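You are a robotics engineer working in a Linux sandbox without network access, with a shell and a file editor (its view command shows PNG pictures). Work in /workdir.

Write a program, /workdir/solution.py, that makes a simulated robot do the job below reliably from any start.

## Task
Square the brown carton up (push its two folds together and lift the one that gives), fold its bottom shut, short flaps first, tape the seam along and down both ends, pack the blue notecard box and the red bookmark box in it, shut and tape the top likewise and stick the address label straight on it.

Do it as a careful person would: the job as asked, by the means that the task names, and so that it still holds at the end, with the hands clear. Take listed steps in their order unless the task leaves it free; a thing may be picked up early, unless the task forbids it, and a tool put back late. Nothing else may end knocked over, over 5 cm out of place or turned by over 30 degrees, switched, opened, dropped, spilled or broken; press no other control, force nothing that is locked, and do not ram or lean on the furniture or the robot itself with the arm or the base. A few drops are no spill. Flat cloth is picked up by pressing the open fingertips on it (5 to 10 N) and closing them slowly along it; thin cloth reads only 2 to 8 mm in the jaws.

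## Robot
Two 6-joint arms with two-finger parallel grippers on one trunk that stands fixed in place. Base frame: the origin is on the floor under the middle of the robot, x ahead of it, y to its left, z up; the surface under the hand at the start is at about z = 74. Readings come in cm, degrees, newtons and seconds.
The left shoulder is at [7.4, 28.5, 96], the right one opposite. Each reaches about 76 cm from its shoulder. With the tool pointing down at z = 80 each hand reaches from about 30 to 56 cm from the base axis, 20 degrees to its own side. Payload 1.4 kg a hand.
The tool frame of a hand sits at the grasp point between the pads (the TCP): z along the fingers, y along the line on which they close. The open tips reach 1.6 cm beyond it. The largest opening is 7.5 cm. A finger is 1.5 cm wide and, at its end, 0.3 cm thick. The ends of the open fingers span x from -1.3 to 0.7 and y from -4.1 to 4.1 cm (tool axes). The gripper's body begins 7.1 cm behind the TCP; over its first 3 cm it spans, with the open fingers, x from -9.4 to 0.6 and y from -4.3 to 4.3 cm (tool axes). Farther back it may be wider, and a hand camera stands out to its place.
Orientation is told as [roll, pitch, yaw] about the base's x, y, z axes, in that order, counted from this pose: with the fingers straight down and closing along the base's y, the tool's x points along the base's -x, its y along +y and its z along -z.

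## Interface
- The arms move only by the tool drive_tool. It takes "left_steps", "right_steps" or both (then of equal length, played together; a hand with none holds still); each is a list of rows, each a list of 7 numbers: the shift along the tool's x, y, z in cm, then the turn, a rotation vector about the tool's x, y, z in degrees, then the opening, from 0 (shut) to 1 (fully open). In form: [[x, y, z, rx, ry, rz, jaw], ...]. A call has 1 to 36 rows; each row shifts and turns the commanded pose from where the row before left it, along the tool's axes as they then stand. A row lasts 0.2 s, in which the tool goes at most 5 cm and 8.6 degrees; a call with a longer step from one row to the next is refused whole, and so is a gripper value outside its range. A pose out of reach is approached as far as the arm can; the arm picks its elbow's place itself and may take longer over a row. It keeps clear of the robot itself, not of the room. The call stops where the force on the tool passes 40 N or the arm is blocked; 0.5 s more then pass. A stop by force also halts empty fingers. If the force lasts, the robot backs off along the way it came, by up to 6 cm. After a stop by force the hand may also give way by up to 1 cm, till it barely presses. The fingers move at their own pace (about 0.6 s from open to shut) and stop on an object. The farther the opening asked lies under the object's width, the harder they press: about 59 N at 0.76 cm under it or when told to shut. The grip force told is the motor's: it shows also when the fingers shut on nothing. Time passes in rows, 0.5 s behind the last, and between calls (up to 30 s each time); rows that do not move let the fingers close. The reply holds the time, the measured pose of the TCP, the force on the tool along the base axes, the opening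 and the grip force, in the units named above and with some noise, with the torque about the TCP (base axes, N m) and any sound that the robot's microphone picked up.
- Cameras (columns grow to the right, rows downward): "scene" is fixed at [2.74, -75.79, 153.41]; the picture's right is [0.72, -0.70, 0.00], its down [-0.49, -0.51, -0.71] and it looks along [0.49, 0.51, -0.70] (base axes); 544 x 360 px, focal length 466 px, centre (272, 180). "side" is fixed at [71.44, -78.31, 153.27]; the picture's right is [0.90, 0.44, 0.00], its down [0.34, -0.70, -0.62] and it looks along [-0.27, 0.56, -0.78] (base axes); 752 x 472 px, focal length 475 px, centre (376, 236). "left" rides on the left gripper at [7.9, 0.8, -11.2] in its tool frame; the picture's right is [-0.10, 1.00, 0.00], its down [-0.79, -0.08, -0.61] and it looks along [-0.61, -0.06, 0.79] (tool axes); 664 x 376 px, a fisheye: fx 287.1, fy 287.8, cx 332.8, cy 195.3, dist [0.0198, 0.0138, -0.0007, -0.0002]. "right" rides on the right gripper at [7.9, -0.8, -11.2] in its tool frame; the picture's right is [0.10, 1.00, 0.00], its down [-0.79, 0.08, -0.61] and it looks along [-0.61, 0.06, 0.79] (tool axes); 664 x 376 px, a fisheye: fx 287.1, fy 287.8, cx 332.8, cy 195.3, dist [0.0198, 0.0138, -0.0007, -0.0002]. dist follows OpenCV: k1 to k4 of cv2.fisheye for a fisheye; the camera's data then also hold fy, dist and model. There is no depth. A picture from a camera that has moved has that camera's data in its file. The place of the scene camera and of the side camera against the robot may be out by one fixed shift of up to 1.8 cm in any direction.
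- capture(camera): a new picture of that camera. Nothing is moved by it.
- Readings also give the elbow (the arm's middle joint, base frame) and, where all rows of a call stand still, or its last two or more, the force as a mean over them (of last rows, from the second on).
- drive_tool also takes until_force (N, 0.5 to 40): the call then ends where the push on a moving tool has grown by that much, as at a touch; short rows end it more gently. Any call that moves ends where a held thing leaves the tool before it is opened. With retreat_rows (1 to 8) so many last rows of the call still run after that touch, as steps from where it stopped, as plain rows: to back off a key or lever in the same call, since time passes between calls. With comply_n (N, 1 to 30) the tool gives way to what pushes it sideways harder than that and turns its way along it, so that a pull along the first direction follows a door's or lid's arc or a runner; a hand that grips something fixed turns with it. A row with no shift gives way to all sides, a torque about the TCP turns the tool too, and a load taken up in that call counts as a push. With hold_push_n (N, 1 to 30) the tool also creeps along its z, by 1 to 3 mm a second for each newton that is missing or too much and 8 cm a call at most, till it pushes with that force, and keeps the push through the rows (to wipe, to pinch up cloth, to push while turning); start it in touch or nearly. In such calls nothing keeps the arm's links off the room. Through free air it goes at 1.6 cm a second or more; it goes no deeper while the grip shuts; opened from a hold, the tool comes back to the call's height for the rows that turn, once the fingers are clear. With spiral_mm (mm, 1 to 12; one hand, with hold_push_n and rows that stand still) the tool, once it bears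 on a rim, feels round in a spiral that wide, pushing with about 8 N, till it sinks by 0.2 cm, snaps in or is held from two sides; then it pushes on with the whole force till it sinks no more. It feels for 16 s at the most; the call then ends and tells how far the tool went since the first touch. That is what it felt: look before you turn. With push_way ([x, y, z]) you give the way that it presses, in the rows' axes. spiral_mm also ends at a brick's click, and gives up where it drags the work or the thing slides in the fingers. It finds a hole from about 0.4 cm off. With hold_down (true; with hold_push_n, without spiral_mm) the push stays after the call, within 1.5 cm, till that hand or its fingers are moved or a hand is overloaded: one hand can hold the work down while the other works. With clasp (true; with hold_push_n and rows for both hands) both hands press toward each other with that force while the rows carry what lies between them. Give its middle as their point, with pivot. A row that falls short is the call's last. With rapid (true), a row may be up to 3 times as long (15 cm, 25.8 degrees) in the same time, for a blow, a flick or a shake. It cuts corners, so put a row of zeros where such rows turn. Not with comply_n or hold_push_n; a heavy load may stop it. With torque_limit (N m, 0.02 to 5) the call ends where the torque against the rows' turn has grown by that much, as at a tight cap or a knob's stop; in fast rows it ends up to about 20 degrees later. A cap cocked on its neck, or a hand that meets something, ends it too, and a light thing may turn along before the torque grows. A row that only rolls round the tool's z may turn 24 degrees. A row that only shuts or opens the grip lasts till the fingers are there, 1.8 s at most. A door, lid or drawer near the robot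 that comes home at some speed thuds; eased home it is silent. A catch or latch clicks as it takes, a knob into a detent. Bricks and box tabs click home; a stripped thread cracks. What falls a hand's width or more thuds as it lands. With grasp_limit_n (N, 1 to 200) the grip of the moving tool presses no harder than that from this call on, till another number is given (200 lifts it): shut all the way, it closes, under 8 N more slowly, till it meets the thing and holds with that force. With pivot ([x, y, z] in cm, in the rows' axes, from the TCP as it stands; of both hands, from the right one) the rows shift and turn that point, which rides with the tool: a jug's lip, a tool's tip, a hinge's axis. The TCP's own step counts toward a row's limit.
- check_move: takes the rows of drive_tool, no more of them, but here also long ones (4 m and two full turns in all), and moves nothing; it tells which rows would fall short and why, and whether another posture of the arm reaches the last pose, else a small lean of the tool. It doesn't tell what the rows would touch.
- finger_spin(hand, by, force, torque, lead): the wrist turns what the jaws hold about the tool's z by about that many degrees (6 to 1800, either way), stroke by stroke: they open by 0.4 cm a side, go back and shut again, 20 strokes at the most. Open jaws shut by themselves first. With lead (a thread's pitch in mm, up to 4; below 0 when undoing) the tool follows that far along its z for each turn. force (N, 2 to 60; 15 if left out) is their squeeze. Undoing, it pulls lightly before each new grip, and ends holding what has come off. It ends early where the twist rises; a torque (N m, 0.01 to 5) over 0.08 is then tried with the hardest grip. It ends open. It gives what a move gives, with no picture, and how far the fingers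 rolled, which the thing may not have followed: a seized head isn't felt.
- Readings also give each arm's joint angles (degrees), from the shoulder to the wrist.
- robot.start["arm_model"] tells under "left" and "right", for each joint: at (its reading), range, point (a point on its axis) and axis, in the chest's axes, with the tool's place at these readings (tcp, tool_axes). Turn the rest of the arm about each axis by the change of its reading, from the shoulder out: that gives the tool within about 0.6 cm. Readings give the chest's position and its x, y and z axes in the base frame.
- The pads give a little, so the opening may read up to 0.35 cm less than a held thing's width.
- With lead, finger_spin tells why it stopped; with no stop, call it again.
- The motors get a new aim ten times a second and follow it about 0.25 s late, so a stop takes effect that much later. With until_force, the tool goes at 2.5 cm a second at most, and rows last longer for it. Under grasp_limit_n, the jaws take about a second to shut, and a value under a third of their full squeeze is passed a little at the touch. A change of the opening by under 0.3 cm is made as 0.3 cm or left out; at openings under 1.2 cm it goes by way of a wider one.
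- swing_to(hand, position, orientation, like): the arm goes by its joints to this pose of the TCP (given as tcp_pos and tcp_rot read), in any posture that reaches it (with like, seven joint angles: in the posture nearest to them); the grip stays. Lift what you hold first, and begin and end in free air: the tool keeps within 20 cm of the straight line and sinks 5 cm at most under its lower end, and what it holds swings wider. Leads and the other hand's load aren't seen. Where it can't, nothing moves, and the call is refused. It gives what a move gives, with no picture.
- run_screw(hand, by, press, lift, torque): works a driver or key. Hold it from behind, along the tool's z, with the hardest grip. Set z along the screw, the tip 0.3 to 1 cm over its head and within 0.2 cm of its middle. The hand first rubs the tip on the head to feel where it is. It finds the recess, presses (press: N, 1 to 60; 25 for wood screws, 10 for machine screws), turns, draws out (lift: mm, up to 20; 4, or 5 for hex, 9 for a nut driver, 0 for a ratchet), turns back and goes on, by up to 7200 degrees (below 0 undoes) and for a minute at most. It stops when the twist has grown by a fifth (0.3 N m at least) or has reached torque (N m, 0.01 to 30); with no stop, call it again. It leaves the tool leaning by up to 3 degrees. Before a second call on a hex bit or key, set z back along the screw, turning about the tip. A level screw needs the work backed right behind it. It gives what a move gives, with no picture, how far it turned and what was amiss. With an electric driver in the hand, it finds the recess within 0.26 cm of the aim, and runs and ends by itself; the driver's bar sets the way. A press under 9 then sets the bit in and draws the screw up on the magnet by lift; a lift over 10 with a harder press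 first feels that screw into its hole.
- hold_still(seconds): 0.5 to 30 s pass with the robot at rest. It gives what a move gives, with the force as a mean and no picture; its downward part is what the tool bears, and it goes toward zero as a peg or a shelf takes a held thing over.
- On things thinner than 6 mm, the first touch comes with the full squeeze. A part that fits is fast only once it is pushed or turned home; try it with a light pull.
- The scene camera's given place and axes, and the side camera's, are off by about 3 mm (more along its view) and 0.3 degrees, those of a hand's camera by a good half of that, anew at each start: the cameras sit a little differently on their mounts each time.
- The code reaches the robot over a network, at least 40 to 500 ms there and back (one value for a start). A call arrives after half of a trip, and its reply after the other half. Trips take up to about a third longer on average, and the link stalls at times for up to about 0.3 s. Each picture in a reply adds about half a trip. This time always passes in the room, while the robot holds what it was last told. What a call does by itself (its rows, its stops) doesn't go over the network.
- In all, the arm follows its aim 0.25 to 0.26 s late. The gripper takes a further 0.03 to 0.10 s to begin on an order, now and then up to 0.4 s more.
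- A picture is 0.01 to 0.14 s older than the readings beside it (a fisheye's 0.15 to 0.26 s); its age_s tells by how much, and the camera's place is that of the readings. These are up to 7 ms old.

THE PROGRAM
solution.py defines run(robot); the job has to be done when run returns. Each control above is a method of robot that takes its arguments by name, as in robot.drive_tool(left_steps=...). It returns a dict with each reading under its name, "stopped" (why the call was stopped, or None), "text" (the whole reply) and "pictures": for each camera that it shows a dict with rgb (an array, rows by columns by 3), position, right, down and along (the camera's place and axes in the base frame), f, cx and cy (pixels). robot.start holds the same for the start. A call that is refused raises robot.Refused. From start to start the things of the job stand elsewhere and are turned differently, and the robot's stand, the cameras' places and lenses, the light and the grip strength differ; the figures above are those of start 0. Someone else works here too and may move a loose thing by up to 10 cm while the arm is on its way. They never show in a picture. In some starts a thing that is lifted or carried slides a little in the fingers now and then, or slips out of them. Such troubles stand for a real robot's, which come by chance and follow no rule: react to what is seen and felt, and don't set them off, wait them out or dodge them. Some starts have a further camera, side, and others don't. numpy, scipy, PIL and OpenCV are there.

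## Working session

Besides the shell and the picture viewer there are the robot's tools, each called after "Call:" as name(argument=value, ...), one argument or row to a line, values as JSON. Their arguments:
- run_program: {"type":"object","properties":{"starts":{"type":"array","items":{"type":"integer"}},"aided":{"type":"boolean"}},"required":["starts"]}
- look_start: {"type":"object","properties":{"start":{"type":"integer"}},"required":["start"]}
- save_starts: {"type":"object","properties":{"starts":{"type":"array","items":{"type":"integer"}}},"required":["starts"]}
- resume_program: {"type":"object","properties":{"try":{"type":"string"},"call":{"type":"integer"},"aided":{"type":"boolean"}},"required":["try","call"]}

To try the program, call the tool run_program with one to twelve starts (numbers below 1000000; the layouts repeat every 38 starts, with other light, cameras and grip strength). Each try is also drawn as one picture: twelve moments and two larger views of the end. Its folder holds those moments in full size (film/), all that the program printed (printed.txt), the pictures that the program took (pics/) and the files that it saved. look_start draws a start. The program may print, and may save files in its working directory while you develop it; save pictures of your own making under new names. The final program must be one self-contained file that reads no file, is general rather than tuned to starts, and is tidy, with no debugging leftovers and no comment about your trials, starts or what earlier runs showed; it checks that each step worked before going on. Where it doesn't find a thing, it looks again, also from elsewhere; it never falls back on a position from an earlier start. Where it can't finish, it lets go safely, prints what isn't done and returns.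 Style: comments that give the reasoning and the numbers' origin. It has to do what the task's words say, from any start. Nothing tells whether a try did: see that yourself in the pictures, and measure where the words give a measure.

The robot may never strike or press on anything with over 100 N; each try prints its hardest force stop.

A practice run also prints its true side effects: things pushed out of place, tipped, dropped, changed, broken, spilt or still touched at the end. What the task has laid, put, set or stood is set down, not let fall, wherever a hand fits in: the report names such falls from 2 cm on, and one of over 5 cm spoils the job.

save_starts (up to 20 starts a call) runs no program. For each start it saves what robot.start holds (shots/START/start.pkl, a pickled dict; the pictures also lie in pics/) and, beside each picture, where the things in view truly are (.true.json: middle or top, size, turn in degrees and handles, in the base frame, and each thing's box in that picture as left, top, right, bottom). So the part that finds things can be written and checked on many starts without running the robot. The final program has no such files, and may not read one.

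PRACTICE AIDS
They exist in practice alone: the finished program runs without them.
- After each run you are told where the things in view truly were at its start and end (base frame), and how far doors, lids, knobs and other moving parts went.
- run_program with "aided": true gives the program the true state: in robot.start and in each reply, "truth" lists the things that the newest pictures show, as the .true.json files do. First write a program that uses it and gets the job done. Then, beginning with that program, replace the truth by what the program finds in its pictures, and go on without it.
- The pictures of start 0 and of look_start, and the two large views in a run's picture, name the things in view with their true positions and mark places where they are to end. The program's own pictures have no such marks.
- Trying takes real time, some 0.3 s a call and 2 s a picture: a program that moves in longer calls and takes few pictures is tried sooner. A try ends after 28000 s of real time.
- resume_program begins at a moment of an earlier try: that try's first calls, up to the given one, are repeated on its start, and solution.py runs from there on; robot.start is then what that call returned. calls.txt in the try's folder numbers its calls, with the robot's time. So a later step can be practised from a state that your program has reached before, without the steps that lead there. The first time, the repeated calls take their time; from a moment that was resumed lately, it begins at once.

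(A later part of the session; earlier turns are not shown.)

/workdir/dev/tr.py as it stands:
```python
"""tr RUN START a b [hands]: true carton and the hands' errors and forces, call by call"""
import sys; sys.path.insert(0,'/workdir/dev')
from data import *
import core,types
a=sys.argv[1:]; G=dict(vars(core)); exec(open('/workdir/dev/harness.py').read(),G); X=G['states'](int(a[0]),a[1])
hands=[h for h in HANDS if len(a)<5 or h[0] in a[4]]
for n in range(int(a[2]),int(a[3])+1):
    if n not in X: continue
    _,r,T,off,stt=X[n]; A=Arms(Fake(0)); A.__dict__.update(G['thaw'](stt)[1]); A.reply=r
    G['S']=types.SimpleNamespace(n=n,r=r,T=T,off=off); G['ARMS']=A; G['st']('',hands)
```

Call:
run_program(
  starts=[8,6,33,2,17,0],
  aided=true,
)

```text
start 8: the program ran to its end; ended at 1187 s after 639 calls; force stops 0; side effects: none; picture: runs/092_start8/film.png
truly, at the start (base frame, cm): brown carton middle [41.9, -12.1, 74.2], turned -96.0 degrees; blue notecard box middle [35.6, 11.3, 75.6], turned -56.0 degrees; brown carton inside top [37.7, -11.6, 81.6], turned -96.0 degrees; red bookmark box middle [38.7, 27.1, 75.3], turned -160.0 degrees; address label middle [57.9, 4.0, 81.5], turned -74.0 degrees; brown carton front bottom flap middle [33.5, -11.1, 74.2], turned to 0.0 degrees (shut 90.0, open 0.0); brown carton left bottom flap middle [34.2, -7.9, 74.8], turned to 0.0 degrees (shut 90.0, open 0.0); brown carton back bottom flap middle [31.8, -25.5, 75.1], turned to 0.0 degrees (shut 90.0, open 0.0); brown carton left wall middle [42.3, -8.8, 74.8], turned to 2.0 degrees (shut 90.0, open 0.0); brown carton back wall middle [40.3, -26.5, 75.1], turned to 178.0 degrees (shut 90.0, open 0.0); brown carton right bottom flap middle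 [31.9, -28.8, 74.4], turned to -0.0 degrees (shut 90.0, open 0.0); brown carton right wall middle [39.9, -29.7, 74.4], turned to 2.0 degrees (shut 90.0, open 0.0); brown carton left top flap middle [50.4, -9.7, 74.8], turned to 0.0 degrees (shut 90.0, open 0.0); brown carton front top flap middle [50.4, -13.0, 74.2], turned to 0.0 degrees (shut 90.0, open 0.0); brown carton back top flap middle [48.8, -27.4, 75.1], turned to 0.0 degrees (shut 90.0, open 0.0); brown carton right top flap middle [48.0, -30.6, 74.4], turned to -0.0 degrees (shut 90.0, open 0.0)
truly, at the end (base frame, cm): brown carton middle [50.8, -12.1, 79.0], turned -52.0 degrees; address label middle [57.9, 4.0, 81.5], turned -74.0 degrees; brown carton back top flap middle [41.7, -19.8, 86.0], turned to 53.1 degrees (shut 90.0, open 0.0); brown carton back wall middle [39.3, -21.6, 79.0], turned to 91.6 degrees (shut 90.0, open 0.0); red tape gun middle [39.8, -59.0, 76.9], turned 32.0 degrees; brown carton right top flap middle [49.3, -22.4, 83.5], turned to 88.2 degrees (shut 90.0, open 0.0); brown carton back bottom flap middle [42.2, -19.3, 74.2], turned to 90.0 degrees (shut 90.0, open 0.0); brown carton left top flap middle [40.8, -11.3, 83.5], turned to 88.2 degrees (shut 90.0, open 0.0); brown carton right wall middle [51.7, -25.2, 79.0], turned to 88.4 degrees (shut 90.0, open 0.0); brown carton left wall middle [38.4, -8.5, 79.0], turned to 88.4 degrees (shut 90.0, open 0.0); brown carton front top flap middle [48.5, -13.9, 86.0], turned to 53.1 degrees (shut 90.0, open 0.0)
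truly, parts that move: brown carton front bottom flap turns from 90 (shut) to 0 (open) degrees: 0 at the start, -1.5 to 90.3 on the way, 90.2 at the end; brown carton left bottom flap turns from 90 (shut) to 0 (open) degrees: 0 at the start, -17 to 148.3 on the way, 89.8 at the end; brown carton back bottom flap turns from 90 (shut) to 0 (open) degrees: 0 at the start, -26.2 to 90.3 on the way, 90 at the end; brown carton left wall turns from 90 (shut) to 0 (open) degrees: 2 at the start, 2 to 101.8 on the way, 88.4 at the end; brown carton back wall turns from 90 (shut) to 0 (open) degrees: 178 at the start, 78.2 to 178 on the way, 91.6 at the end; brown carton right bottom flap turns from 90 (shut) to 0 (open) degrees: -0 at the start, -1.7 to 143.4 on the way, 89.7 at the end; brown carton right wall turns from 90 (shut) to 0 (open) degrees: 2 at the start, 2 to 101.8 on the way, 88.4 at the end; brown carton left top flap turns from 90 (shut) to 0 (open) degrees: 0 at the start, -18.8 to 144.7 on the way, 88.2 at the end

start 6: the program ran to its end; ended at 1018 s after 456 calls; force stops 0; side effects: none; picture: runs/092_start6/film.png
truly, at the start (base frame, cm): brown carton middle [48.1, -11.2, 74.2], turned -89.0 degrees; blue notecard box middle [36.7, 5.5, 75.6], turned 6.0 degrees; brown carton inside top [43.9, -11.3, 81.6], turned -89.0 degrees; red bookmark box middle [50.5, 25.3, 75.3], turned -172.0 degrees; address label middle [62.1, 9.9, 81.5], turned -101.0 degrees; brown carton left bottom flap middle [39.9, -8.2, 74.8], turned to 0.0 degrees (shut 90.0, open 0.0); brown carton front bottom flap middle [39.6, -11.4, 74.2], turned to 0.0 degrees (shut 90.0, open 0.0); brown carton back bottom flap middle [39.9, -25.9,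 75.1], turned to 0.0 degrees (shut 90.0, open 0.0); brown carton left wall middle [48.0, -7.9, 74.8], turned to 2.0 degrees (shut 90.0, open 0.0); brown carton right bottom flap middle [40.4, -29.2, 74.4], turned to -0.0 degrees (shut 90.0, open 0.0); brown carton back wall middle [48.4, -25.7, 75.1], turned to 178.0 degrees (shut 90.0, open 0.0); brown carton right wall middle [48.5, -29.0, 74.4], turned to 2.0 degrees (shut 90.0, open 0.0); brown carton left top flap middle [56.1, -7.7, 74.8], turned to 0.0 degrees (shut 90.0, open 0.0); label feeder middle [65.5, 9.2, 77.7], turned -101.0 degrees; brown carton front top flap middle [56.6, -11.0, 74.2], turned to 0.0 degrees (shut 90.0, open 0.0); brown carton back top flap middle [56.9, -25.5, 75.1], turned to 0.0 degrees (shut 90.0, open 0.0)
truly, at the end (base frame, cm): brown carton middle [39.1, 3.2, 79.0], turned -56.0 degrees; blue notecard box middle [31.4, -4.1, 76.2], turned 35.0 degrees; brown carton inside top [32.9, -0.9, 74.8], turned -56.0 degrees; red bookmark box middle [36.7, -0.2, 76.0], turned 34.0 degrees; address label middle [62.1, 9.9, 81.5], turned -101.0 degrees; brown carton back top flap middle [27.0, -5.3, 87.5], turned to 1.3 degrees (shut 90.0, open 0.0); brown carton left wall middle [27.1, 7.8, 79.0], turned to 88.1 degrees (shut 90.0, open 0.0); brown carton left top flap middle [28.9, 5.2, 85.2], turned to 61.0 degrees (shut 90.0, open 0.0); brown carton right top flap middle [39.0, -10.1, 87.1], turned to -2.5 degrees (shut 90.0, open 0.0); red tape gun middle [43.6, -57.8, 76.9], turned 30.0 degrees; brown carton back wall middle [26.9, -5.4, 79.0], turned to 91.9 degrees (shut 90.0, open 0.0); brown carton right wall middle [38.9, -10.0, 79.0], turned to 88.1 degrees (shut 90.0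, open 0.0); brown carton left bottom flap middle [29.2, 4.8, 74.5], turned to 89.8 degrees (shut 90.0, open 0.0); brown carton front top flap middle [39.6, 3.6, 87.4], turned to -10.3 degrees (shut 90.0, open 0.0)
truly, parts that move: brown carton left bottom flap turns from 90 (shut) to 0 (open) degrees: 0 at the start, -17.5 to 147.8 on the way, 89.8 at the end; brown carton front bottom flap turns from 90 (shut) to 0 (open) degrees: 0 at the start, -1.4 to 90.3 on the way, 90.2 at the end; brown carton back bottom flap turns from 90 (shut) to 0 (open) degrees: 0 at the start, -25.5 to 90.3 on the way, 90.2 at the end; brown carton left wall turns from 90 (shut) to 0 (open) degrees: 2 at the start, 2 to 101 on the way, 88.1 at the end; brown carton right bottom flap turns from 90 (shut) to 0 (open) degrees: -0 at the start, -1.8 to 144.4 on the way, 89.8 at the end; brown carton back wall turns from 90 (shut) to 0 (open) degrees: 178 at the start, 79 to 178 on the way, 91.9 at the end; brown carton right wall turns from 90 (shut) to 0 (open) degrees: 2 at the start, 2 to 101 on the way, 88.1 at the end; brown carton left top flap turns from 90 (shut) to 0 (open) degrees: 0 at the start, -8.9 to 108.7 on the way, 61 at the end

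start 33: the program ran to its end; ended at 1139 s after 562 calls; force stops 0; side effects: none; picture: runs/092_start33/film.png
truly, at the start (base frame, cm): brown carton middle [46.6, -14.8, 74.2], turned -90.0 degrees; blue notecard box middle [41.0, 21.1, 75.6], turned 99.0 degrees; brown carton inside top [42.4, -14.8, 81.6], turned -90.0 degrees; red bookmark box middle [41.6, 9.8, 75.3], turned 139.0 degrees; address label middle [56.7, 9.0, 81.5], turned -90.0 degrees; brown carton left bottom flap middle [38.5, -11.5, 74.8], turned to 0.0 degrees (shut 90.0, open 0.0); brown carton front bottom flap middle [38.1, -14.8, 74.2], turned to 0.0 degrees (shut 90.0, open 0.0); brown carton left wall middle [46.6, -11.5, 74.8], turned to 2.0 degrees (shut 90.0, open 0.0); brown carton back bottom flap middle [38.1, -29.2, 75.1], turned to 0.0 degrees (shut 90.0, open 0.0); brown carton back wall middle [46.6, -29.2, 75.1], turned to 178.0 degrees (shut 90.0, open 0.0); brown carton left top flap middle [54.7, -11.5, 74.8], turned to 0.0 degrees (shut 90.0, open 0.0); brown carton front top flap middle [55.1, -14.8, 74.2], turned to 0.0 degrees (shut 90.0, open 0.0); brown carton right wall middle [46.6, -32.5, 74.4], turned to 2.0 degrees (shut 90.0, open 0.0); brown carton back top flap middle [55.1, -29.2, 75.1], turned to 0.0 degrees (shut 90.0, open 0.0); label feeder middle [60.2, 9.0, 77.7], turned -90.0 degrees
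truly, at the end (base frame, cm): brown carton middle [49.3, -12.1, 79.0], turned -50.0 degrees; address label middle [40.8, -18.5, 84.0], turned -139.0 degrees; brown carton back wall middle [38.2, -22.0, 79.0], turned to 91.7 degrees (shut 90.0, open 0.0); brown carton back top flap middle [41.0, -19.7, 83.8], turned to 90.3 degrees (shut 90.0, open 0.0); brown carton right top flap middle [48.2, -22.5, 83.4], turned to 89.9 degrees (shut 90.0, open 0.0); brown carton back bottom flap middle [41.0, -19.7, 74.2], turned to 90.0 degrees (shut 90.0, open 0.0); brown carton left top flap middle [39.3, -11.7, 83.4], turned to 89.9 degrees (shut 90.0, open 0.0); brown carton left wall middle [36.8, -8.9, 79.0], turned to 88.3 degrees (shut 90.0, open 0.0); red tape gun middle [49.4, -52.5, 76.9], turned 10.0 degrees; brown carton right wall middle [50.6, -25.3, 79.0], turned to 88.3 degrees (shut 90.0, open 0.0); brown carton front top flap middle [46.5, -14.5, 83.8], turned to 90.2 degrees (shut 90.0, open 0.0)
truly, parts that move: brown carton left bottom flap turns from 90 (shut) to 0 (open) degrees: 0 at the start, -18.1 to 146 on the way, 89.7 at the end; brown carton front bottom flap turns from 90 (shut) to 0 (open) degrees: 0 at the start, -2.9 to 90.3 on the way, 90.1 at the end; brown carton left wall turns from 90 (shut) to 0 (open) degrees: 2 at the start, 2 to 101.5 on the way, 88.3 at the end; brown carton back bottom flap turns from 90 (shut) to 0 (open) degrees: 0 at the start, -25.3 to 90.3 on the way, 90 at the end; brown carton back wall turns from 90 (shut) to 0 (open) degrees: 178 at the start, 78.5 to 178 on the way, 91.7 at the end; brown carton left top flap turns from 90 (shut) to 0 (open) degrees: 0 at the start, -18.4 to 143.3 on the way, 89.9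 at the end; brown carton front top flap turns from 90 (shut) to 0 (open) degrees: 0 at the start, -30.3 to 90.3 on the way, 90.2 at the end; brown carton right wall turns from 90 (shut) to 0 (open) degrees: 2 at the start, 2 to 101.5 on the way, 88.3 at the end

start 2: the program ran to its end; ended at 437 s after 224 calls; force stops 0; side effects: none; picture: runs/092_start2/film.png
truly, at the start (base frame, cm): brown carton middle [41.3, -8.2, 74.2], turned -99.0 degrees; blue notecard box middle [36.7, 18.8, 75.6], turned -68.0 degrees; brown carton inside top [37.1, -7.6, 81.6], turned -99.0 degrees; red bookmark box middle [45.1, 33.5, 75.3], turned -93.0 degrees; address label middle [57.6, 18.1, 81.5], turned -97.0 degrees; brown carton front bottom flap middle [32.9, -6.9, 74.2], turned to 0.0 degrees (shut 90.0, open 0.0); brown carton left bottom flap middle [33.8, -3.8, 74.8], turned to 0.0 degrees (shut 90.0, open 0.0); brown carton back bottom flap middle [30.7, -21.3, 75.1], turned to 0.0 degrees (shut 90.0, open 0.0); brown carton left wall middle [41.8, -5.0, 74.8], turned to 2.0 degrees (shut 90.0, open 0.0); brown carton back wall middle [39.1, -22.6, 75.1], turned to 178.0 degrees (shut 90.0, open 0.0); brown carton right bottom flap middle [30.6, -24.6, 74.4], turned to -0.0 degrees (shut 90.0, open 0.0); brown carton right wall middle [38.6, -25.8, 74.4], turned to 2.0 degrees (shut 90.0, open 0.0); brown carton left top flap middle [49.8, -6.2, 74.8], turned to 0.0 degrees (shut 90.0, open 0.0); brown carton front top flap middle [49.7, -9.5, 74.2], turned to 0.0 degrees (shut 90.0, open 0.0); brown carton back top flap middle [47.5, -23.8, 75.1], turned to 0.0 degrees (shut 90.0, open 0.0); label feeder middle [61.1, 17.6, 77.7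], turned -97.0 degrees
truly, at the end (base frame, cm): brown carton middle [41.6, -32.0, 86.1], turned 10.0 degrees; blue notecard box middle [36.7, 18.8, 75.6], turned -68.0 degrees; brown carton inside top [40.3, -24.7, 90.4], turned 10.0 degrees; red bookmark box middle [45.1, 33.5, 75.3], turned -93.0 degrees; address label middle [57.6, 18.1, 81.5], turned -97.0 degrees; brown carton left wall middle [30.2, -26.5, 86.1], turned to 87.1 degrees (shut 90.0, open 0.0); brown carton left bottom flap middle [33.7, -26.1, 91.4], turned to 77.4 degrees (shut 90.0, open 0.0); brown carton left top flap middle [30.2, -26.5, 78.0], turned to 0.0 degrees (shut 90.0, open 0.0); brown carton front bottom flap middle [41.7, -32.1, 94.7], turned to -1.3 degrees (shut 90.0, open 0.0); brown carton front top flap middle [41.6, -32.0, 77.6], turned to 0.6 degrees (shut 90.0, open 0.0); red tape gun middle [38.6, -54.7, 76.9], turned 30.0 degrees; brown carton back bottom flap middle [39.6, -16.7, 94.6], turned to -9.6 degrees (shut 90.0, open 0.0); brown carton back wall middle [39.7, -17.3, 86.1], turned to 92.9 degrees (shut 90.0, open 0.0); brown carton back top flap middle [39.7, -17.3, 77.6], turned to -0.2 degrees (shut 90.0, open 0.0); brown carton right bottom flap middle [51.8, -22.7, 94.2], turned to -9.3 degrees (shut 90.0, open 0.0); brown carton right wall middle [51.2, -22.8, 86.1], turned to 87.1 degrees (shut 90.0, open 0.0)
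truly, parts that move: brown carton front bottom flap turns from 90 (shut) to 0 (open) degrees: 0 at the start, -2 to 0.1 on the way, -1.3 at the end; brown carton left bottom flap turns from 90 (shut) to 0 (open) degrees: 0 at the start, -9.4 to 134.7 on the way, 77.4 at the end; brown carton back bottom flap turns from 90 (shut) to 0 (open) degrees: 0 at the start, -24.2 to 0 on the way, -9.6 at the end; brown carton left wall turns from 90 (shut) to 0 (open) degrees: 2 at the start, 2 to 100.1 on the way, 87.1 at the end; brown carton back wall turns from 90 (shut) to 0 (open) degrees: 178 at the start, 79.9 to 178 on the way, 92.9 at the end; brown carton right bottom flap turns from 90 (shut) to 0 (open) degrees: -0 at the start, -16.1 to 5.1 on the way, -9.3 at the end; brown carton right wall turns from 90 (shut) to 0 (open) degrees: 2 at the start, 2 to 100.1 on the way, 87.1 at the end; brown carton left top flap turns from 90 (shut) to 0 (open) degrees: 0 at the start, 0 to 0 on the way, 0 at the end

start 17: the program ran to its end; ended at 588 s after 236 calls; force stops 0; side effects: none; picture: runs/092_start17/film.png
truly, at the start (base frame, cm): brown carton middle [38.0, -10.3, 74.2], turned -67.0 degrees; blue notecard box middle [39.5, 10.7, 75.6], turned 97.0 degrees; brown carton inside top [34.1, -11.9, 81.6], turned -67.0 degrees; red bookmark box middle [45.7, 23.7, 75.3], turned -98.0 degrees; address label middle [54.7, 11.3, 81.5], turned -117.0 degrees; brown carton left bottom flap middle [29.2, -10.5, 74.8], turned to 0.0 degrees (shut 90.0, open 0.0); brown carton front bottom flap middle [30.1, -13.6, 74.2], turned to 0.0 degrees (shut 90.0, open 0.0); brown carton left wall middle [36.7, -7.3, 74.8], turned to 2.0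 degrees (shut 90.0, open 0.0); brown carton back bottom flap middle [35.8, -26.9, 75.1], turned to 0.0 degrees (shut 90.0, open 0.0); brown carton left top flap middle [44.1, -4.1, 74.8], turned to 0.0 degrees (shut 90.0, open 0.0); brown carton front top flap middle [45.8, -6.9, 74.2], turned to 0.0 degrees (shut 90.0, open 0.0); brown carton back wall middle [43.6, -23.6, 75.1], turned to 178.0 degrees (shut 90.0, open 0.0); brown carton back top flap middle [51.5, -20.2, 75.1], turned to 0.0 degrees (shut 90.0, open 0.0); brown carton right top flap middle [52.4, -23.4, 74.4], turned to -0.0 degrees (shut 90.0, open 0.0); label feeder middle [57.8, 9.7, 77.7], turned -117.0 degrees; red tape gun middle [44.5, -47.6, 76.9], turned 10.0 degrees
truly, at the end (base frame, cm): brown carton middle [24.5, -12.4, 86.1], turned -52.0 degrees; blue notecard box middle [35.3, 15.6, 75.6], turned 90.0 degrees; brown carton inside top [30.3, -7.8, 90.4], turned -52.0 degrees; red bookmark box middle [45.7, 23.7, 75.3], turned -98.0 degrees; address label middle [54.7, 11.3, 81.5], turned -117.0 degrees; brown carton front bottom flap middle [24.4, -12.4, 94.7], turned to -0.7 degrees (shut 90.0, open 0.0); brown carton right bottom flap middle [37.4, -17.1, 94.2], turned to -8.5 degrees (shut 90.0, open 0.0); brown carton right wall middle [37.2, -16.6, 86.1], turned to 86.5 degrees (shut 90.0, open 0.0); brown carton front top flap middle [24.4, -12.4, 77.6], turned to -0.9 degrees (shut 90.0, open 0.0); red tape gun middle [38.3, -57.9, 76.9], turned 30.0 degrees; brown carton right top flap middle [37.1, -16.6, 78.0], turned to 0.0 degrees (shut 90.0, open 0.0); brown carton left bottom flap middle [25.8, -2.3, 92.5], turned to 58.8 degrees (shut 90.0, open 0.0); brown carton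 left wall middle [24.1, 0.3, 86.1], turned to 86.5 degrees (shut 90.0, open 0.0); brown carton back bottom flap middle [37.2, -3.6, 94.6], turned to -8.5 degrees (shut 90.0, open 0.0); brown carton back wall middle [36.7, -4.0, 86.1], turned to 93.5 degrees (shut 90.0, open 0.0); brown carton left top flap middle [24.1, 0.3, 78.0], turned to -0.0 degrees (shut 90.0, open 0.0)
truly, parts that move: brown carton left bottom flap turns from 90 (shut) to 0 (open) degrees: 0 at the start, -12.8 to 113.6 on the way, 58.8 at the end; brown carton front bottom flap turns from 90 (shut) to 0 (open) degrees: 0 at the start, -3.4 to 1.9 on the way, -0.7 at the end; brown carton left wall turns from 90 (shut) to 0 (open) degrees: 2 at the start, 2 to 101.5 on the way, 86.5 at the end; brown carton back bottom flap turns from 90 (shut) to 0 (open) degrees: 0 at the start, -25.3 to 0 on the way, -8.5 at the end; brown carton left top flap turns from 90 (shut) to 0 (open) degrees: 0 at the start, 0 to 0 on the way, -0 at the end; brown carton front top flap turns from 90 (shut) to 0 (open) degrees: 0 at the start, -4.3 to 3.7 on the way, -0.9 at the end; brown carton back wall turns from 90 (shut) to 0 (open) degrees: 178 at the start, 78.5 to 178 on the way, 93.5 at the end; brown carton back top flap turns from 90 (shut) to 0 (open) degrees: 0 at the start, 0 to 4.6 on the way, 1.4 at the end

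start 0: the program ran to its end; ended at 1117 s after 567 calls; force stops 0; side effects: none; picture: runs/092_start0/film.png
truly, at the start (base frame, cm): blue notecard box middle [33.1, -6.1, 75.6], turned -93.0 degrees; brown carton inside top [40.3, -25.3, 81.6], turned -121.0 degrees; red bookmark box middle [37.6, 1.2, 75.3], turned -94.0 degrees; address label middle [51.3, -4.9, 81.5], turned -54.0 degrees; brown carton back bottom flap middle [29.1, -35.5, 75.1], turned to 0.0 degrees (shut 90.0, open 0.0); brown carton front bottom flap middle [36.6, -23.1, 74.2], turned to 0.0 degrees (shut 90.0, open 0.0); brown carton right bottom flap middle [27.7, -38.4, 74.4], turned to -0.0 degrees (shut 90.0, open 0.0); brown carton left bottom flap middle [38.6, -20.5, 74.8], turned to 0.0 degrees (shut 90.0, open 0.0); brown carton back wall middle [36.4, -39.9, 75.1], turned to 178.0 degrees (shut 90.0, open 0.0); brown carton right wall middle [34.7, -42.7, 74.4], turned to 2.0 degrees (shut 90.0, open 0.0); brown carton left wall middle [45.6, -24.7, 74.8], turned to 2.0 degrees (shut 90.0, open 0.0); brown carton back top flap middle [43.7, -44.3, 75.1], turned to 0.0 degrees (shut 90.0, open 0.0); brown carton right top flap middle [41.6, -46.9, 74.4], turned to -0.0 degrees (shut 90.0, open 0.0); brown carton front top flap middle [51.2, -31.9, 74.2], turned to 0.0 degrees (shut 90.0, open 0.0); brown carton left top flap middle [52.5, -28.9, 74.8], turned to 0.0 degrees (shut 90.0, open 0.0); label feeder middle [54.1, -2.9, 77.7], turned -54.0 degrees
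truly, at the end (base frame, cm): blue notecard box middle [32.4, 24.5, 75.6], turned -90.0 degrees; brown carton inside top [33.4, -13.8, 81.6], turned -116.0 degrees; red bookmark box middle [38.5, 15.5, 75.3], turned -90.0 degrees; address label middle [51.3, -4.9, 81.5], turned -54.0 degrees; brown carton right bottom flap middle [22.2, -28.2, 74.4], turned to 0.0 degrees (shut 90.0, open 0.0); brown carton back bottom flap middle [23.3, -25.1, 75.1], turned to 0.0 degrees (shut 90.0, open 0.0); brown carton right wall middle [29.6, -31.7, 74.4], turned to 2.0 degrees (shut 90.0, open 0.0); brown carton back wall middle [31.0, -28.7, 75.1], turned to 178.0 degrees (shut 90.0, open 0.0); brown carton right top flap middle [36.9, -35.2, 74.4], turned to -0.1 degrees (shut 90.0, open 0.0); brown carton back top flap middle [38.6, -32.4, 75.0], turned to 0.5 degrees (shut 90.0, open 0.0); red tape gun middle [38.6, -58.0, 76.9], turned 30.0 degrees; brown carton front bottom flap middle [29.5, -12.0, 74.2], turned to 0.0 degrees (shut 90.0, open 0.0); teal stream sample card middle [45.1, 58.2, 75.7], turned -89.0 degrees; brown carton left bottom flap middle [31.3, -9.2, 74.8], turned to 0.0 degrees (shut 90.0, open 0.0); brown carton left wall middle [38.6, -12.7, 74.8], turned to 2.0 degrees (shut 90.0, open 0.0); brown carton front top flap middle [44.9, -19.3, 74.2], turned to 0.0 degrees (shut 90.0, open 0.0)
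truly, parts that move: brown carton back bottom flap turns from 90 (shut) to 0 (open) degrees: 0 at the start, 0 to 0 on the way, 0 at the end; brown carton front bottom flap turns from 90 (shut) to 0 (open) degrees: 0 at the start, 0 to 0 on the way, 0 at the end; brown carton right bottom flap turns from 90 (shut) to 0 (open) degrees: -0 at the start, -0 to -0 on the way, 0 at the end; brown carton left bottom flap turns from 90 (shut) to 0 (open) degrees: 0 at the start, 0 to 0 on the way, 0 at the end; brown carton back wall turns from 90 (shut) to 0 (open) degrees: 178 at the start, 178 to 178 on the way, 178 at the end; brown carton right wall turns from 90 (shut) to 0 (open) degrees: 2 at the start, 2 to 2 on the way, 2 at the end; brown carton left wall turns from 90 (shut) to 0 (open) degrees: 2 at the start, 2 to 2 on the way, 2 at the end; brown carton back top flap turns from 90 (shut) to 0 (open) degrees: 0 at the start, 0 to 0.5 on the way, 0.5 at the end
```

```bash
cd /workdir; ./lg 92 | cut -c1-170 | grep -v "seen.*m0.9[0-9] |" | head -120; cat /tmp/mock_all.txt | cut -c1-230
```

```text
--- 092_start0
offset [0.2 0 0]
 =0@56
Trying again: the tape gun does not stay where it was seen
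 =1@263 =2@299
Trying again: there is no room to square the carton up
Trying again: there is no room to square the carton up
Trying again: there is no room to square the carton up
Not done 3 squaring the carton up: there is no room to square the carton up #561
--- 092_start17
offset [-0.4 -0.1 0]
 =0@56 =1@74 =2@92
 =3@139
 =4@156
Trying again: the fingers have missed a flap
Trying again: the short flaps have not gone in
Trying again: the short flaps have not gone in
Not done 5 folding the bottom's short flaps: the short flaps have not gone in #230
--- 092_start2
offset [0.6 -0.1 0]
 =0@56
 #70 STOP stopped in row 7 (right hand): the held thing left the tool; the commanded pose is now the measured one
Trying again: stopped in row 7 (right hand): the held thing left the tool; the commanded pose is now the measured one
 #87 seen [40.8 -15.5 74.7] hd81 c4 [0 0 0 0] m1.00 | [40.8 -15.5 74.6] hd81 sh2
 =1@112 =2@112
 #148 seen [40 -9.9 81.2] hd72 c77 [0 0 0 0] m1.00 | [39.9 -9.9 81.5] hd71 sh77
 =3@148
 =4@164
Trying again: the short flaps have not gone in
 #206 seen [41.4 -24.7 86.2] hd-169 c91 [ 38 -10 -2 -9] m0.98! | [41.3 -24.8 86.1] hd-170 sh87 B:77,-9,-1,-10 T:0,-0,1,-0
Trying again: the short flaps have not gone in
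Trying again: the right hand cannot reach [ 52 -23 102]
Not done 5 folding the bottom's short flaps: the right hand cannot reach [ 52 -23 102] #218
--- 092_start33
offset [0.4 0 0]
 =0@56 =1@74 =2@92
 =3@128
 =4@145
 =5@166
 =6@194
 #263 seen [42.1 -18.9 86.2] hd129 c92 [90 90 90 90] m1.00 | [42.1 -19.0 86.1] hd129 sh88 T:1,0,1,1
 =7@272
 #285 seen [40.6 -17.9 86.2] hd107 c93 [90 90 90 90] m1.00 | [40.6 -18.0 86.1] hd107 sh88 T:1,0,1,1
 =8@301
 =9@318 =10@339 =11@359
 =12@380
 =13@410
 #479 seen [44.2 -17.0 79.0] hd130 c87 [90 90 90 90] m1.00 | [44.1 -17.1 79.0] hd130 sh88 T:90,90,90,90
 =14@488 =15@526
label [-0.35 0.72 0 ] 0.7746581351812267
 =16@538 =17@556
--- 092_start6
offset [-0.4 -0.2 0]
 =0@56 =1@74 =2@92
 #128 seen [41.0 -10.3 81.2] hd83 c77 [0 0 0 0] m0.82! | [41.0 -10.2 81.5] hd82 sh77
 =3@128
 =4@145
 =5@166
 =6@196
 =7@275
 =8@303
 =9@320 =10@341 =11@362
 #372 STOP stopped in row 12 (right hand): the held thing left the tool; the commanded pose is now the measured one
Trying again: the short flaps have not gone in
Trying again: the short flaps have not gone in
 #428 seen [36.8 -5.9 79.0] hd130 c87 [ 55 -2 10 -11] m0.90! | [36.7 -5.9 79.0] hd129 sh88 T:61,-2,-10,1
Trying again: the short flaps have not gone in
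 #439 SHORT left hand out of reach, approached as far as the arm can row 7 (row 7: the arm would meet the robot's body; short by 0.8 cm and 1.0 degrees)
 #450 seen [32.6 -1.1 79.0] hd124 c88 [ 68 -3 11 -11] m0.85! | [32.6 -1.3 79.0] hd124 sh88 T:61,-2,-10,1
Not done 12 folding the top's short flaps: the short flaps have not gone in #450
--- 092_start8
offset [0.1 0.1 0]
 =0@56 =1@74 =2@92
 =3@127
 =4@144
 =5@165
 =6@195
 #245 STOP stopped in row 30 (right hand): the held thing left the tool; the commanded pose is now the measured one
Trying again: stopped in row 30 (right hand): the held thing left the tool; the commanded pose is now the measured one
 #262 seen [39.3 -17.1 86.2] hd129 c94 [90 90 90 90] m1.00 | [39.4 -17.1 86.1] hd129 sh88 T:0,0,0,1
 #283 STOP stopped in row 5 (right hand): the held thing left the tool; the commanded pose is now the measured one
Trying again: stopped in row 5 (right hand): the held thing left the tool; the commanded pose is now the measured one
 #300 seen [39.2 -17.1 86.2] hd129 c93 [90 90 90 90] m1.00 | [39.4 -17.1 86.1] hd129 sh88 T:0,0,0,1
 #334 seen [39.3 -17.1 86.2] hd129 c94 [90 90 90 90] m1.00 | [39.4 -17.1 86.1] hd129 sh88 T:0,0,0,1
 =7@343
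 =8@373
 =9@390 =10@411
Trying again: the red bookmark box has been moved
 =11@454
 =12@475
 =13@505
Trying again: the tape gun has been moved
Trying again: the tape gun has been moved
Trying again: the tape gun has been moved
Not done 14 taping the top: the tape gun has been moved #633
0 ok 330c 3319r 139p 57s square the carton up=1.3/0s stand the carton up=0.4/8s take the label=0.4/5s
1 ok 43c 330r 24p 2s Not done 3 squaring the carton up: there is no room to square the carton up #43
2 ok 287c 2872r 118p 22s
3 ok 313c 3090r 129p 78s stand the carton up=1.5/20s tip the carton over=-0.4/18s
4 ok 305c 3015r 127p 17s square the carton up=1.5/0s
5 ok 302c 2967r 127p 53s stand the carton up=2.6/11s
6 ok 304c 2965r 127p 20s
7 ok 86c 818r 30p 68s stand the carton up=2.1/54s > #17 carry blue by travel 0.2 lb36-label f@7:0.2 lb36-label@4:1.9 Not done 6 folding the bottom's long flaps: the right hand cannot reach [ 27. -29. 106.] #86
8 ok 306c 2976r 127p 27s
9 ok 314c 3033r 133p 21s
10 ok 304c 3008r 127p 22s
11 ok 305c 3032r 127p 23s
12 ok 303c 2987r 127p 48s stand the carton up=4.0/15s
13 ok 95c 820r 40p 22s square the carton up=-0.1/0s > #27 carry blue by travel -2.7 lb39-label f@7:-2.7 lb31-label@5:0.3 Not done 7 taping the bottom: the right hand cannot reach [ 48.   8. 105.] #95
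14 ok 305c 2968r 127p 18s
15 ok 304c 2966r 127p 21s
16 ok 323c 3107r 136p 73s stand the carton up=1.5/41s
17 ok 304c 2995r 127p 26s
18 ok 305c 2989r 127p 23s
19 ok 304c 3006r 127p 18s
20 ok 322c 3164r 136p 30s
21 ok 294c 2995r 121p 32s stand the carton up=3.6/15s
22 ok 316c 3079r 133p 21s
23 ok 306c 3021r 127p 20s
24 ok 313c 3041r 133p 35s stand the carton up=4.7/12s
25 ok 320c 3107r 136p 67s stand the carton up=2.4/18s
26 ok 311c 3092r 130p 75s drag the carton=1.2/0s stand the carton up=2.0/37s
27 ok 181c 1809r 83p 36s square the carton up=0.4/0s stand the carton up=0.7/3s Not done 10 packing the blue notecard box: the left hand cannot reach [ 46. -14.  99.] #181
28 ok 329c 3283r 139p 92s stand the carton up=0.5/17s
29 ok 85c 788r 30p 28s square the carton up=1.0/0s square the carton up=0.7/0s stand the carton up=0.0/15s Not done 6 folding the bottom's long flaps: the right hand cannot reach [ 27. -29. 106.] #85
30 ok 314c 3008r 133p 13s
31 ok 12c 108r 6p 1s Not done 2 making room: there is no room to move the blue notecard box #12
32 ok 158c 1536r 74p 14s square the carton up=0.5/0s Not done 10 packing the blue notecard box: the left hand cannot reach [ 52. -22.  99.] #158
33 ok 304c 2975r 127p 13s
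34 ok 12c 109r 6p 1s Not done 2 making room: there is no room to move the red bookmark box #12
35 ok 304c 2981r 127p 27s stand the carton up=1.7/15s
36 ok 315c 3080r 133p 38s stand the carton up=2.0/22s
37 ok 53c 380r 30p 23s Not done 3 squaring the carton up: there is no room to square the carton up #53
```

```bash
cd /workdir && ./lg 92:17 | cut -c1-170 | sed -n 4,12p; python3 dev/tr.py 92 17 156 163 | cut -c1-200;  ./lg 92:2 | cut -c1-170 | sed -n 9,14p; python3 dev/tr.py 92 2 164 178 | cut -c1-200; ./lg 92:6 | cut -c1-170 | sed -n 16,22p; python3 dev/tr.py 92 6 363 378 | cut -c1-200
```

```text
 #139 seen [35.7 -16.2 81.2] hd71 c78 [0 0 0 0] m0.99 | [35.5 -16.3 81.5] hd71 sh78
 =3@139
 #156 seen [39.3 -18.4 86.2] hd129 c109 [0 0 0 0] m0.99 | [39.3 -18.6 86.1] hd128 sh70 B:0,0,0,-8 T:0,0,1,0
 =4@156
Trying again: the fingers have missed a flap
 #188 seen [36.8 -14.8 86.2] hd135 c93 [67 -7 0 -9] m0.99 | [36.9 -15.0 86.1] hd134 sh87 B:66,-6,1,-8 T:-0,0,-0,1
Trying again: the short flaps have not gone in
 #209 seen [33.3 -11.6 86.2] hd133 c95 [ 53 -10 -2 -3] m0.99 | [33.4 -11.8 86.1] hd131 sh87 B:58,-8,0,-8 T:-0,0,-1,1
Trying again: the short flaps have not gone in
#156  c[39.3 -18.6 86.1] hd128 dz0.00 th90 sh70 B:0,0,0,-8 T:0,0,1,0 L e[0.2 -0.1 0.2] F[-0.2 -0.2 -0.4] w3.8 R e[0.0 -0.1 -0.0] F[0.1 0.1 -0.1] w1.0
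#157  c[39.3 -18.6 86.1] hd128 dz0.00 th90 sh70 B:0,0,0,-8 T:0,0,1,0 L e[0.2 -0.1 0.2] F[-0.2 -0.2 -0.4] w3.8 R e[-0.1 0.1 0.0] F[0.1 -0.2 -0.2] w5.2
#158  c[39.3 -18.6 86.1] hd128 dz0.00 th90 sh70 B:0,0,0,-8 T:0,0,1,0 L e[0.0 0.1 0.4] F[0.4 -0.5 -0.9] w5.2 R e[-0.1 0.1 0.1] F[0.2 -0.2 -0.3] w5.2
#159  c[39.3 -18.6 86.1] hd128 dz0.00 th90 sh70 B:0,0,0,-8 T:0,0,1,0 L e[0.1 -0.1 0.0] F[0.0 0.0 0.1] w5.2 R e[0.0 0.1 -0.1] F[-0.1 -0.2 0.2] w5.2
#160  c[39.5 -19.8 88.9] hd130 dz-0.27 th96 sh68 B:-3,-1,0,-8 T:0,0,1,-0 L e[-0.2 -0.0 -0.3] F[0.1 0.2 0.6] w0.3 R e[-0.1 0.2 -0.1] F[-0.0 -0.3 0.4] w3.4
#161  c[39.5 -19.8 88.9] hd130 dz-0.27 th96 sh68 B:-3,-1,0,-8 T:0,0,1,-0 L e[-0.2 -0.0 -0.3] F[0.1 0.2 0.6] w0.3 R e[-0.1 0.2 -0.1] F[-0.0 -0.3 0.4] w3.4
#162  c[40.2 -20.0 88.8] hd125 dz-0.29 th96 sh67 B:-2,-2,0,-8 T:0,0,1,-0 L e[-0.1 0.0 0.2] F[0.4 -0.4 -0.7] w1.8 R e[-0.1 0.1 -0.1] F[0.0 -0.2 0.4] w3.3
#163  c[40.3 -20.0 88.7] hd125 dz-0.30 th96 sh67 B:-2,-2,0,-8 T:0,0,1,-0 L e[0.1 -0.1 -0.2] F[-0.2 0.3 0.6] w1.8 R e[-0.1 0.1 -0.1] F[0.0 -0.2 0.4] w3.3
 =3@148
 #164 seen [40.9 -18.7 86.2] hd128 c110 [0 0 0 0] m0.99 | [40.8 -18.7 86.1] hd128 sh69 B:0,-0,0,-8 T:0,-0,1,0
 =4@164
 #185 seen [38.2 -14.9 86.2] hd130 c93 [ 95 -11 0 -9] m0.99 | [38.3 -15.0 86.1] hd130 sh87 B:78,-8,-0,-10 T:0,-0,-1,1
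Trying again: the short flaps have not gone in
 #206 seen [41.4 -24.7 86.2] hd-169 c91 [ 38 -10 -2 -9] m0.98! | [41.3 -24.8 86.1] hd-170 sh87 B:77,-9,-1,-10 T:0,-0,1,-0
#164  c[40.8 -18.7 86.1] hd128 dz0.00 th90 sh69 B:0,-0,0,-8 T:0,-0,1,0 L e[-0.0 -0.1 0.1] F[-0.1 0.4 -0.0] w3.8 R e[-0.1 0.2 -0.2] F[-0.4 -0.7 1.2] w1.0
#165  c[40.8 -18.7 86.1] hd128 dz0.00 th90 sh69 B:0,-0,0,-8 T:0,-0,1,0 L e[0.0 -0.1 0.1] F[-0.1 0.4 0.0] w3.8 R e[-0.3 0.3 -0.0] F[0.4 -0.3 -0.2] w5.2
#166  c[40.8 -18.7 86.1] hd128 dz0.00 th90 sh69 B:0,-0,0,-8 T:0,-0,1,0 L e[0.2 0.0 0.2] F[-0.2 -0.2 -0.3] w5.2 R e[-0.3 0.2 -0.0] F[0.4 -0.3 -0.2] w5.2
#167  c[40.8 -18.7 86.1] hd128 dz0.00 th90 sh69 B:0,-0,0,-8 T:0,-0,1,0 L e[0.2 0.0 -0.2] F[-0.3 0.1 0.5] w5.2 R e[-0.1 0.3 -0.2] F[-0.1 -0.4 0.6] w5.2
#168  c[41.1 -19.3 87.7] hd130 dz-0.16 th94 sh69 B:-8,-10,0,-8 T:0,-0,1,0 L e[-0.1 0.2 -0.7] F[-0.1 0.3 1.6] w0.2 R e[-0.0 0.2 -0.3] F[-0.3 -0.2 1.0] w0.2
#169  c[41.1 -19.3 87.7] hd130 dz-0.16 th94 sh69 B:-8,-10,0,-8 T:0,-0,1,0 L e[-0.1 0.2 -0.7] F[-0.1 0.2 1.6] w0.2 R e[-0.0 0.1 -0.3] F[-0.3 -0.1 0.9] w0.2
#170  c[41.4 -19.2 88.0] hd129 dz-0.16 th90 sh89 B:-9,-8,0,-8 T:0,-0,1,0 L e[-0.1 0.2 -0.3] F[0.1 -0.0 0.7] w0.2 R e[0.1 -0.1 0.0] F[-0.2 0.3 0.0] w0.2
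#171  c[41.3 -19.2 87.8] hd130 dz-0.17 th90 sh88 B:-9,-9,0,-8 T:0,-0,1,0 L e[-0.1 0.3 -0.6] F[3.2 -4.1 1.3] w0.2 R e[-0.0 0.2 -0.0] F[-3.5 4.1 0.2] w0.2
#172  c[41.4 -18.9 87.8] hd131 dz-0.19 th90 sh87 B:-7,5,0,-8 T:0,-0,1,0 L e[-0.2 0.4 -0.7] F[3.4 -4.2 1.6] w0.2 R e[1.1 -0.7 0.3] F[-4.5 5.0 -2.7] w3.6
#173  c[40.2 -18.0 87.5] hd130 dz-0.14 th91 sh83 B:36,5,-2,-8 T:0,-0,1,1 L e[-1.2 1.2 -1.0] F[4.6 -5.3 -1.7] w3.6 R e[0.0 -0.2 -0.6] F[-3.9 4.0 -0.2] w3.6
#174  c[39.0 -16.4 86.1] hd129 dz0.00 th90 sh87 B:102,1,-2,-8 T:0,-0,0,2 L e[-1.2 1.4 -1.3] F[1.3 -1.5 -4.0] w3.2 R e[1.7 -1.9 -0.1] F[-2.1 3.2 -4.6] w3.1
#175  c[39.3 -15.7 86.1] hd129 dz0.00 th90 sh87 B:135,-16,-1,-10 T:0,-0,-5,7 L e[-1.3 1.5 -1.0] F[-2.5 3.5 -6.2] w2.5 R e[2.9 -2.1 3.7] F[5.2 0.3 -19.6] w2.6
#176  c[38.3 -15.0 86.1] hd130 dz0.00 th90 sh87 B:78,-8,-0,-10 T:0,-0,-1,1 L e[0.3 -0.1 -0.2] F[-0.4 0.4 0.7] w2.7 R e[-0.0 0.2 -0.0] F[0.0 -0.3 0.1] w2.6
#177  c[38.3 -15.0 86.1] hd130 dz0.00 th90 sh87 B:78,-8,-0,-10 T:0,-0,-1,1 L e[-0.0 -0.1 -0.2] F[-0.0 0.3 0.4] w2.7 R e[-0.0 0.2 0.0] F[0.0 -0.3 -0.0] w2.6
#178  c[38.3 -15.0 86.1] hd130 dz0.00 th90 sh87 B:78,-8,-0,-10 T:0,-0,-1,1 L e[0.0 -0.1 -0.1] F[-0.1 0.3 0.4] w2.7 R e[-0.0 0.2 0.0] F[0.0 -0.3 -0.0] w2.6
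 =8@303
 #320 seen [36.7 -5.9 79.0] hd88 c88 [0 0 0 0] m0.96 | [36.6 -5.9 79.0] hd87 sh88 T:-0,0,-8,1
 =9@320 =10@341 =11@362
 #372 STOP stopped in row 12 (right hand): the held thing left the tool; the commanded pose is now the measured one
 #386 seen [42.3 -10.7 79.0] hd132 c88 [65 0 -2 -9] m0.92 | [42.2 -10.9 79.0] hd132 sh88 T:59,-2,-10,1
Trying again: the short flaps have not gone in
 #407 seen [39.5 -8.4 79.0] hd131 c88 [ 75 -3 -2 -12] m0.91 | [39.5 -8.4 79.0] hd131 sh88 T:60,-2,-10,1
#363  c[37.1 -6.0 79.0] hd88 dz0.00 th-90 sh88 B:90,90,90,90 T:-0,0,-10,1 L e[-0.2 -0.1 0.1] F[0.6 -0.1 -0.7] w5.4 R e[0.1 0.1 -0.1] F[-0.3 -0.3 0.6] w7.5
#364  c[37.1 -6.0 79.0] hd88 dz0.00 th-90 sh88 B:90,90,90,90 T:-0,0,-10,1 L e[-0.2 -0.0 0.1] F[0.6 -0.2 -0.7] w5.4 R e[0.1 -0.0 -0.0] F[-0.2 -0.0 0.3] w5.3
#365  c[37.1 -6.0 79.0] hd88 dz0.00 th-90 sh88 B:90,90,90,90 T:-0,0,-10,1 L e[-0.1 -0.0 0.5] F[1.3 -0.8 -2.7] w5.4 R e[0.2 0.1 0.1] F[-0.3 -0.1 0.1] w5.3
#366  c[37.1 -6.0 79.0] hd88 dz0.00 th-90 sh88 B:90,90,90,90 T:-9,1,-10,1 L e[0.0 0.2 0.2] F[0.5 -0.9 -1.6] w0.3 R e[0.2 -0.3 -0.1] F[-0.5 0.4 0.6] w0.3
#367  c[37.1 -6.0 79.0] hd88 dz0.00 th-90 sh88 B:90,90,90,90 T:-9,1,-10,1 L e[0.0 0.2 0.2] F[0.5 -0.9 -1.6] w0.3 R e[0.2 -0.3 -0.1] F[-0.5 0.4 0.6] w0.3
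#368  c[45.5 -13.2 79.0] hd133 dz0.00 th-90 sh88 B:90,90,90,90 T:-9,-0,-10,1 L e[-0.2 0.8 0.3] F[0.6 -1.2 -1.4] w0.3 R e[-0.0 0.0 -0.0] F[0.0 -0.1 0.1] w0.3
#369  c[45.5 -13.3 79.0] hd133 dz0.00 th-90 sh88 B:90,90,90,90 T:-8,-0,-10,1 L e[-0.0 0.9 0.3] F[4.4 -5.3 -1.4] w0.3 R e[-0.1 0.3 -0.0] F[-3.7 3.4 0.1] w0.3
#370  c[45.6 -13.7 79.0] hd133 dz0.00 th-90 sh88 B:90,90,90,90 T:-9,21,-10,1 L e[0.1 0.6 0.3] F[4.1 -4.9 -1.1] w0.3 R e[0.3 -0.5 -0.2] F[-4.0 4.2 -1.5] w3.6
#371  c[44.8 -13.0 79.0] hd133 dz0.00 th-90 sh88 B:90,90,90,90 T:34,18,-10,1 L e[-0.3 0.7 -0.2] F[3.9 -4.3 -2.3] w3.6 R e[-0.3 0.1 -0.4] F[-3.5 3.3 -1.3] w3.6
#372  c[44.7 -12.8 79.0] hd133 dz0.00 th-90 sh88 B:90,90,90,90 T:96,13,-10,1 L e[-0.5 0.5 -0.1] F[1.2 -0.9 -5.5] w3.1 R e[3.5 -2.2 1.9] F[-1.6 4.9 -10.0] w3.2
#373  c[42.4 -10.8 79.0] hd131 dz0.00 th-90 sh88 B:90,90,90,90 T:92,10,-10,1 L e[-1.0 1.0 -1.8] F[0.2 -0.1 -1.6] w3.1 R e[0.9 -0.9 0.2] F[-0.6 1.8 -5.7] w3.0
#374  c[42.1 -10.6 79.0] hd131 dz0.00 th-90 sh88 B:90,90,90,90 T:109,-14,-10,3 L e[-0.8 -0.2 -0.3] F[-3.3 5.3 -5.8] w2.6 R e[1.3 -1.3 3.3] F[7.0 0.7 -17.2] w2.6
#375  c[42.2 -10.9 79.0] hd132 dz0.00 th-90 sh88 B:90,90,90,90 T:59,-2,-10,1 L e[0.1 0.2 -0.9] F[-0.8 0.0 2.4] w2.6 R e[-0.3 0.2 -0.0] F[0.7 -0.4 -0.2] w2.6
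#376  c[42.2 -10.9 79.0] hd132 dz0.00 th-90 sh88 B:90,90,90,90 T:59,-2,-10,1 L e[0.0 0.1 -0.7] F[-0.7 0.6 1.6] w2.6 R e[-0.4 0.3 -0.1] F[0.7 -0.4 -0.1] w2.6
#377  c[42.2 -10.9 79.0] hd132 dz0.00 th-90 sh88 B:90,90,90,90 T:59,-2,-10,1 L e[0.0 0.0 -0.3] F[-0.3 0.3 0.7] w2.6 R e[-0.4 0.3 -0.1] F[0.7 -0.5 -0.1] w2.6
#378  c[42.2 -10.9 79.0] hd132 dz0.00 th-90 sh88 B:90,90,90,90 T:59,-2,-10,1 L e[0.0 0.0 -0.3] F[-0.4 0.4 0.7] w2.6 R e[-0.4 0.3 -0.1] F[0.7 -0.4 -0.1] w2.6
```

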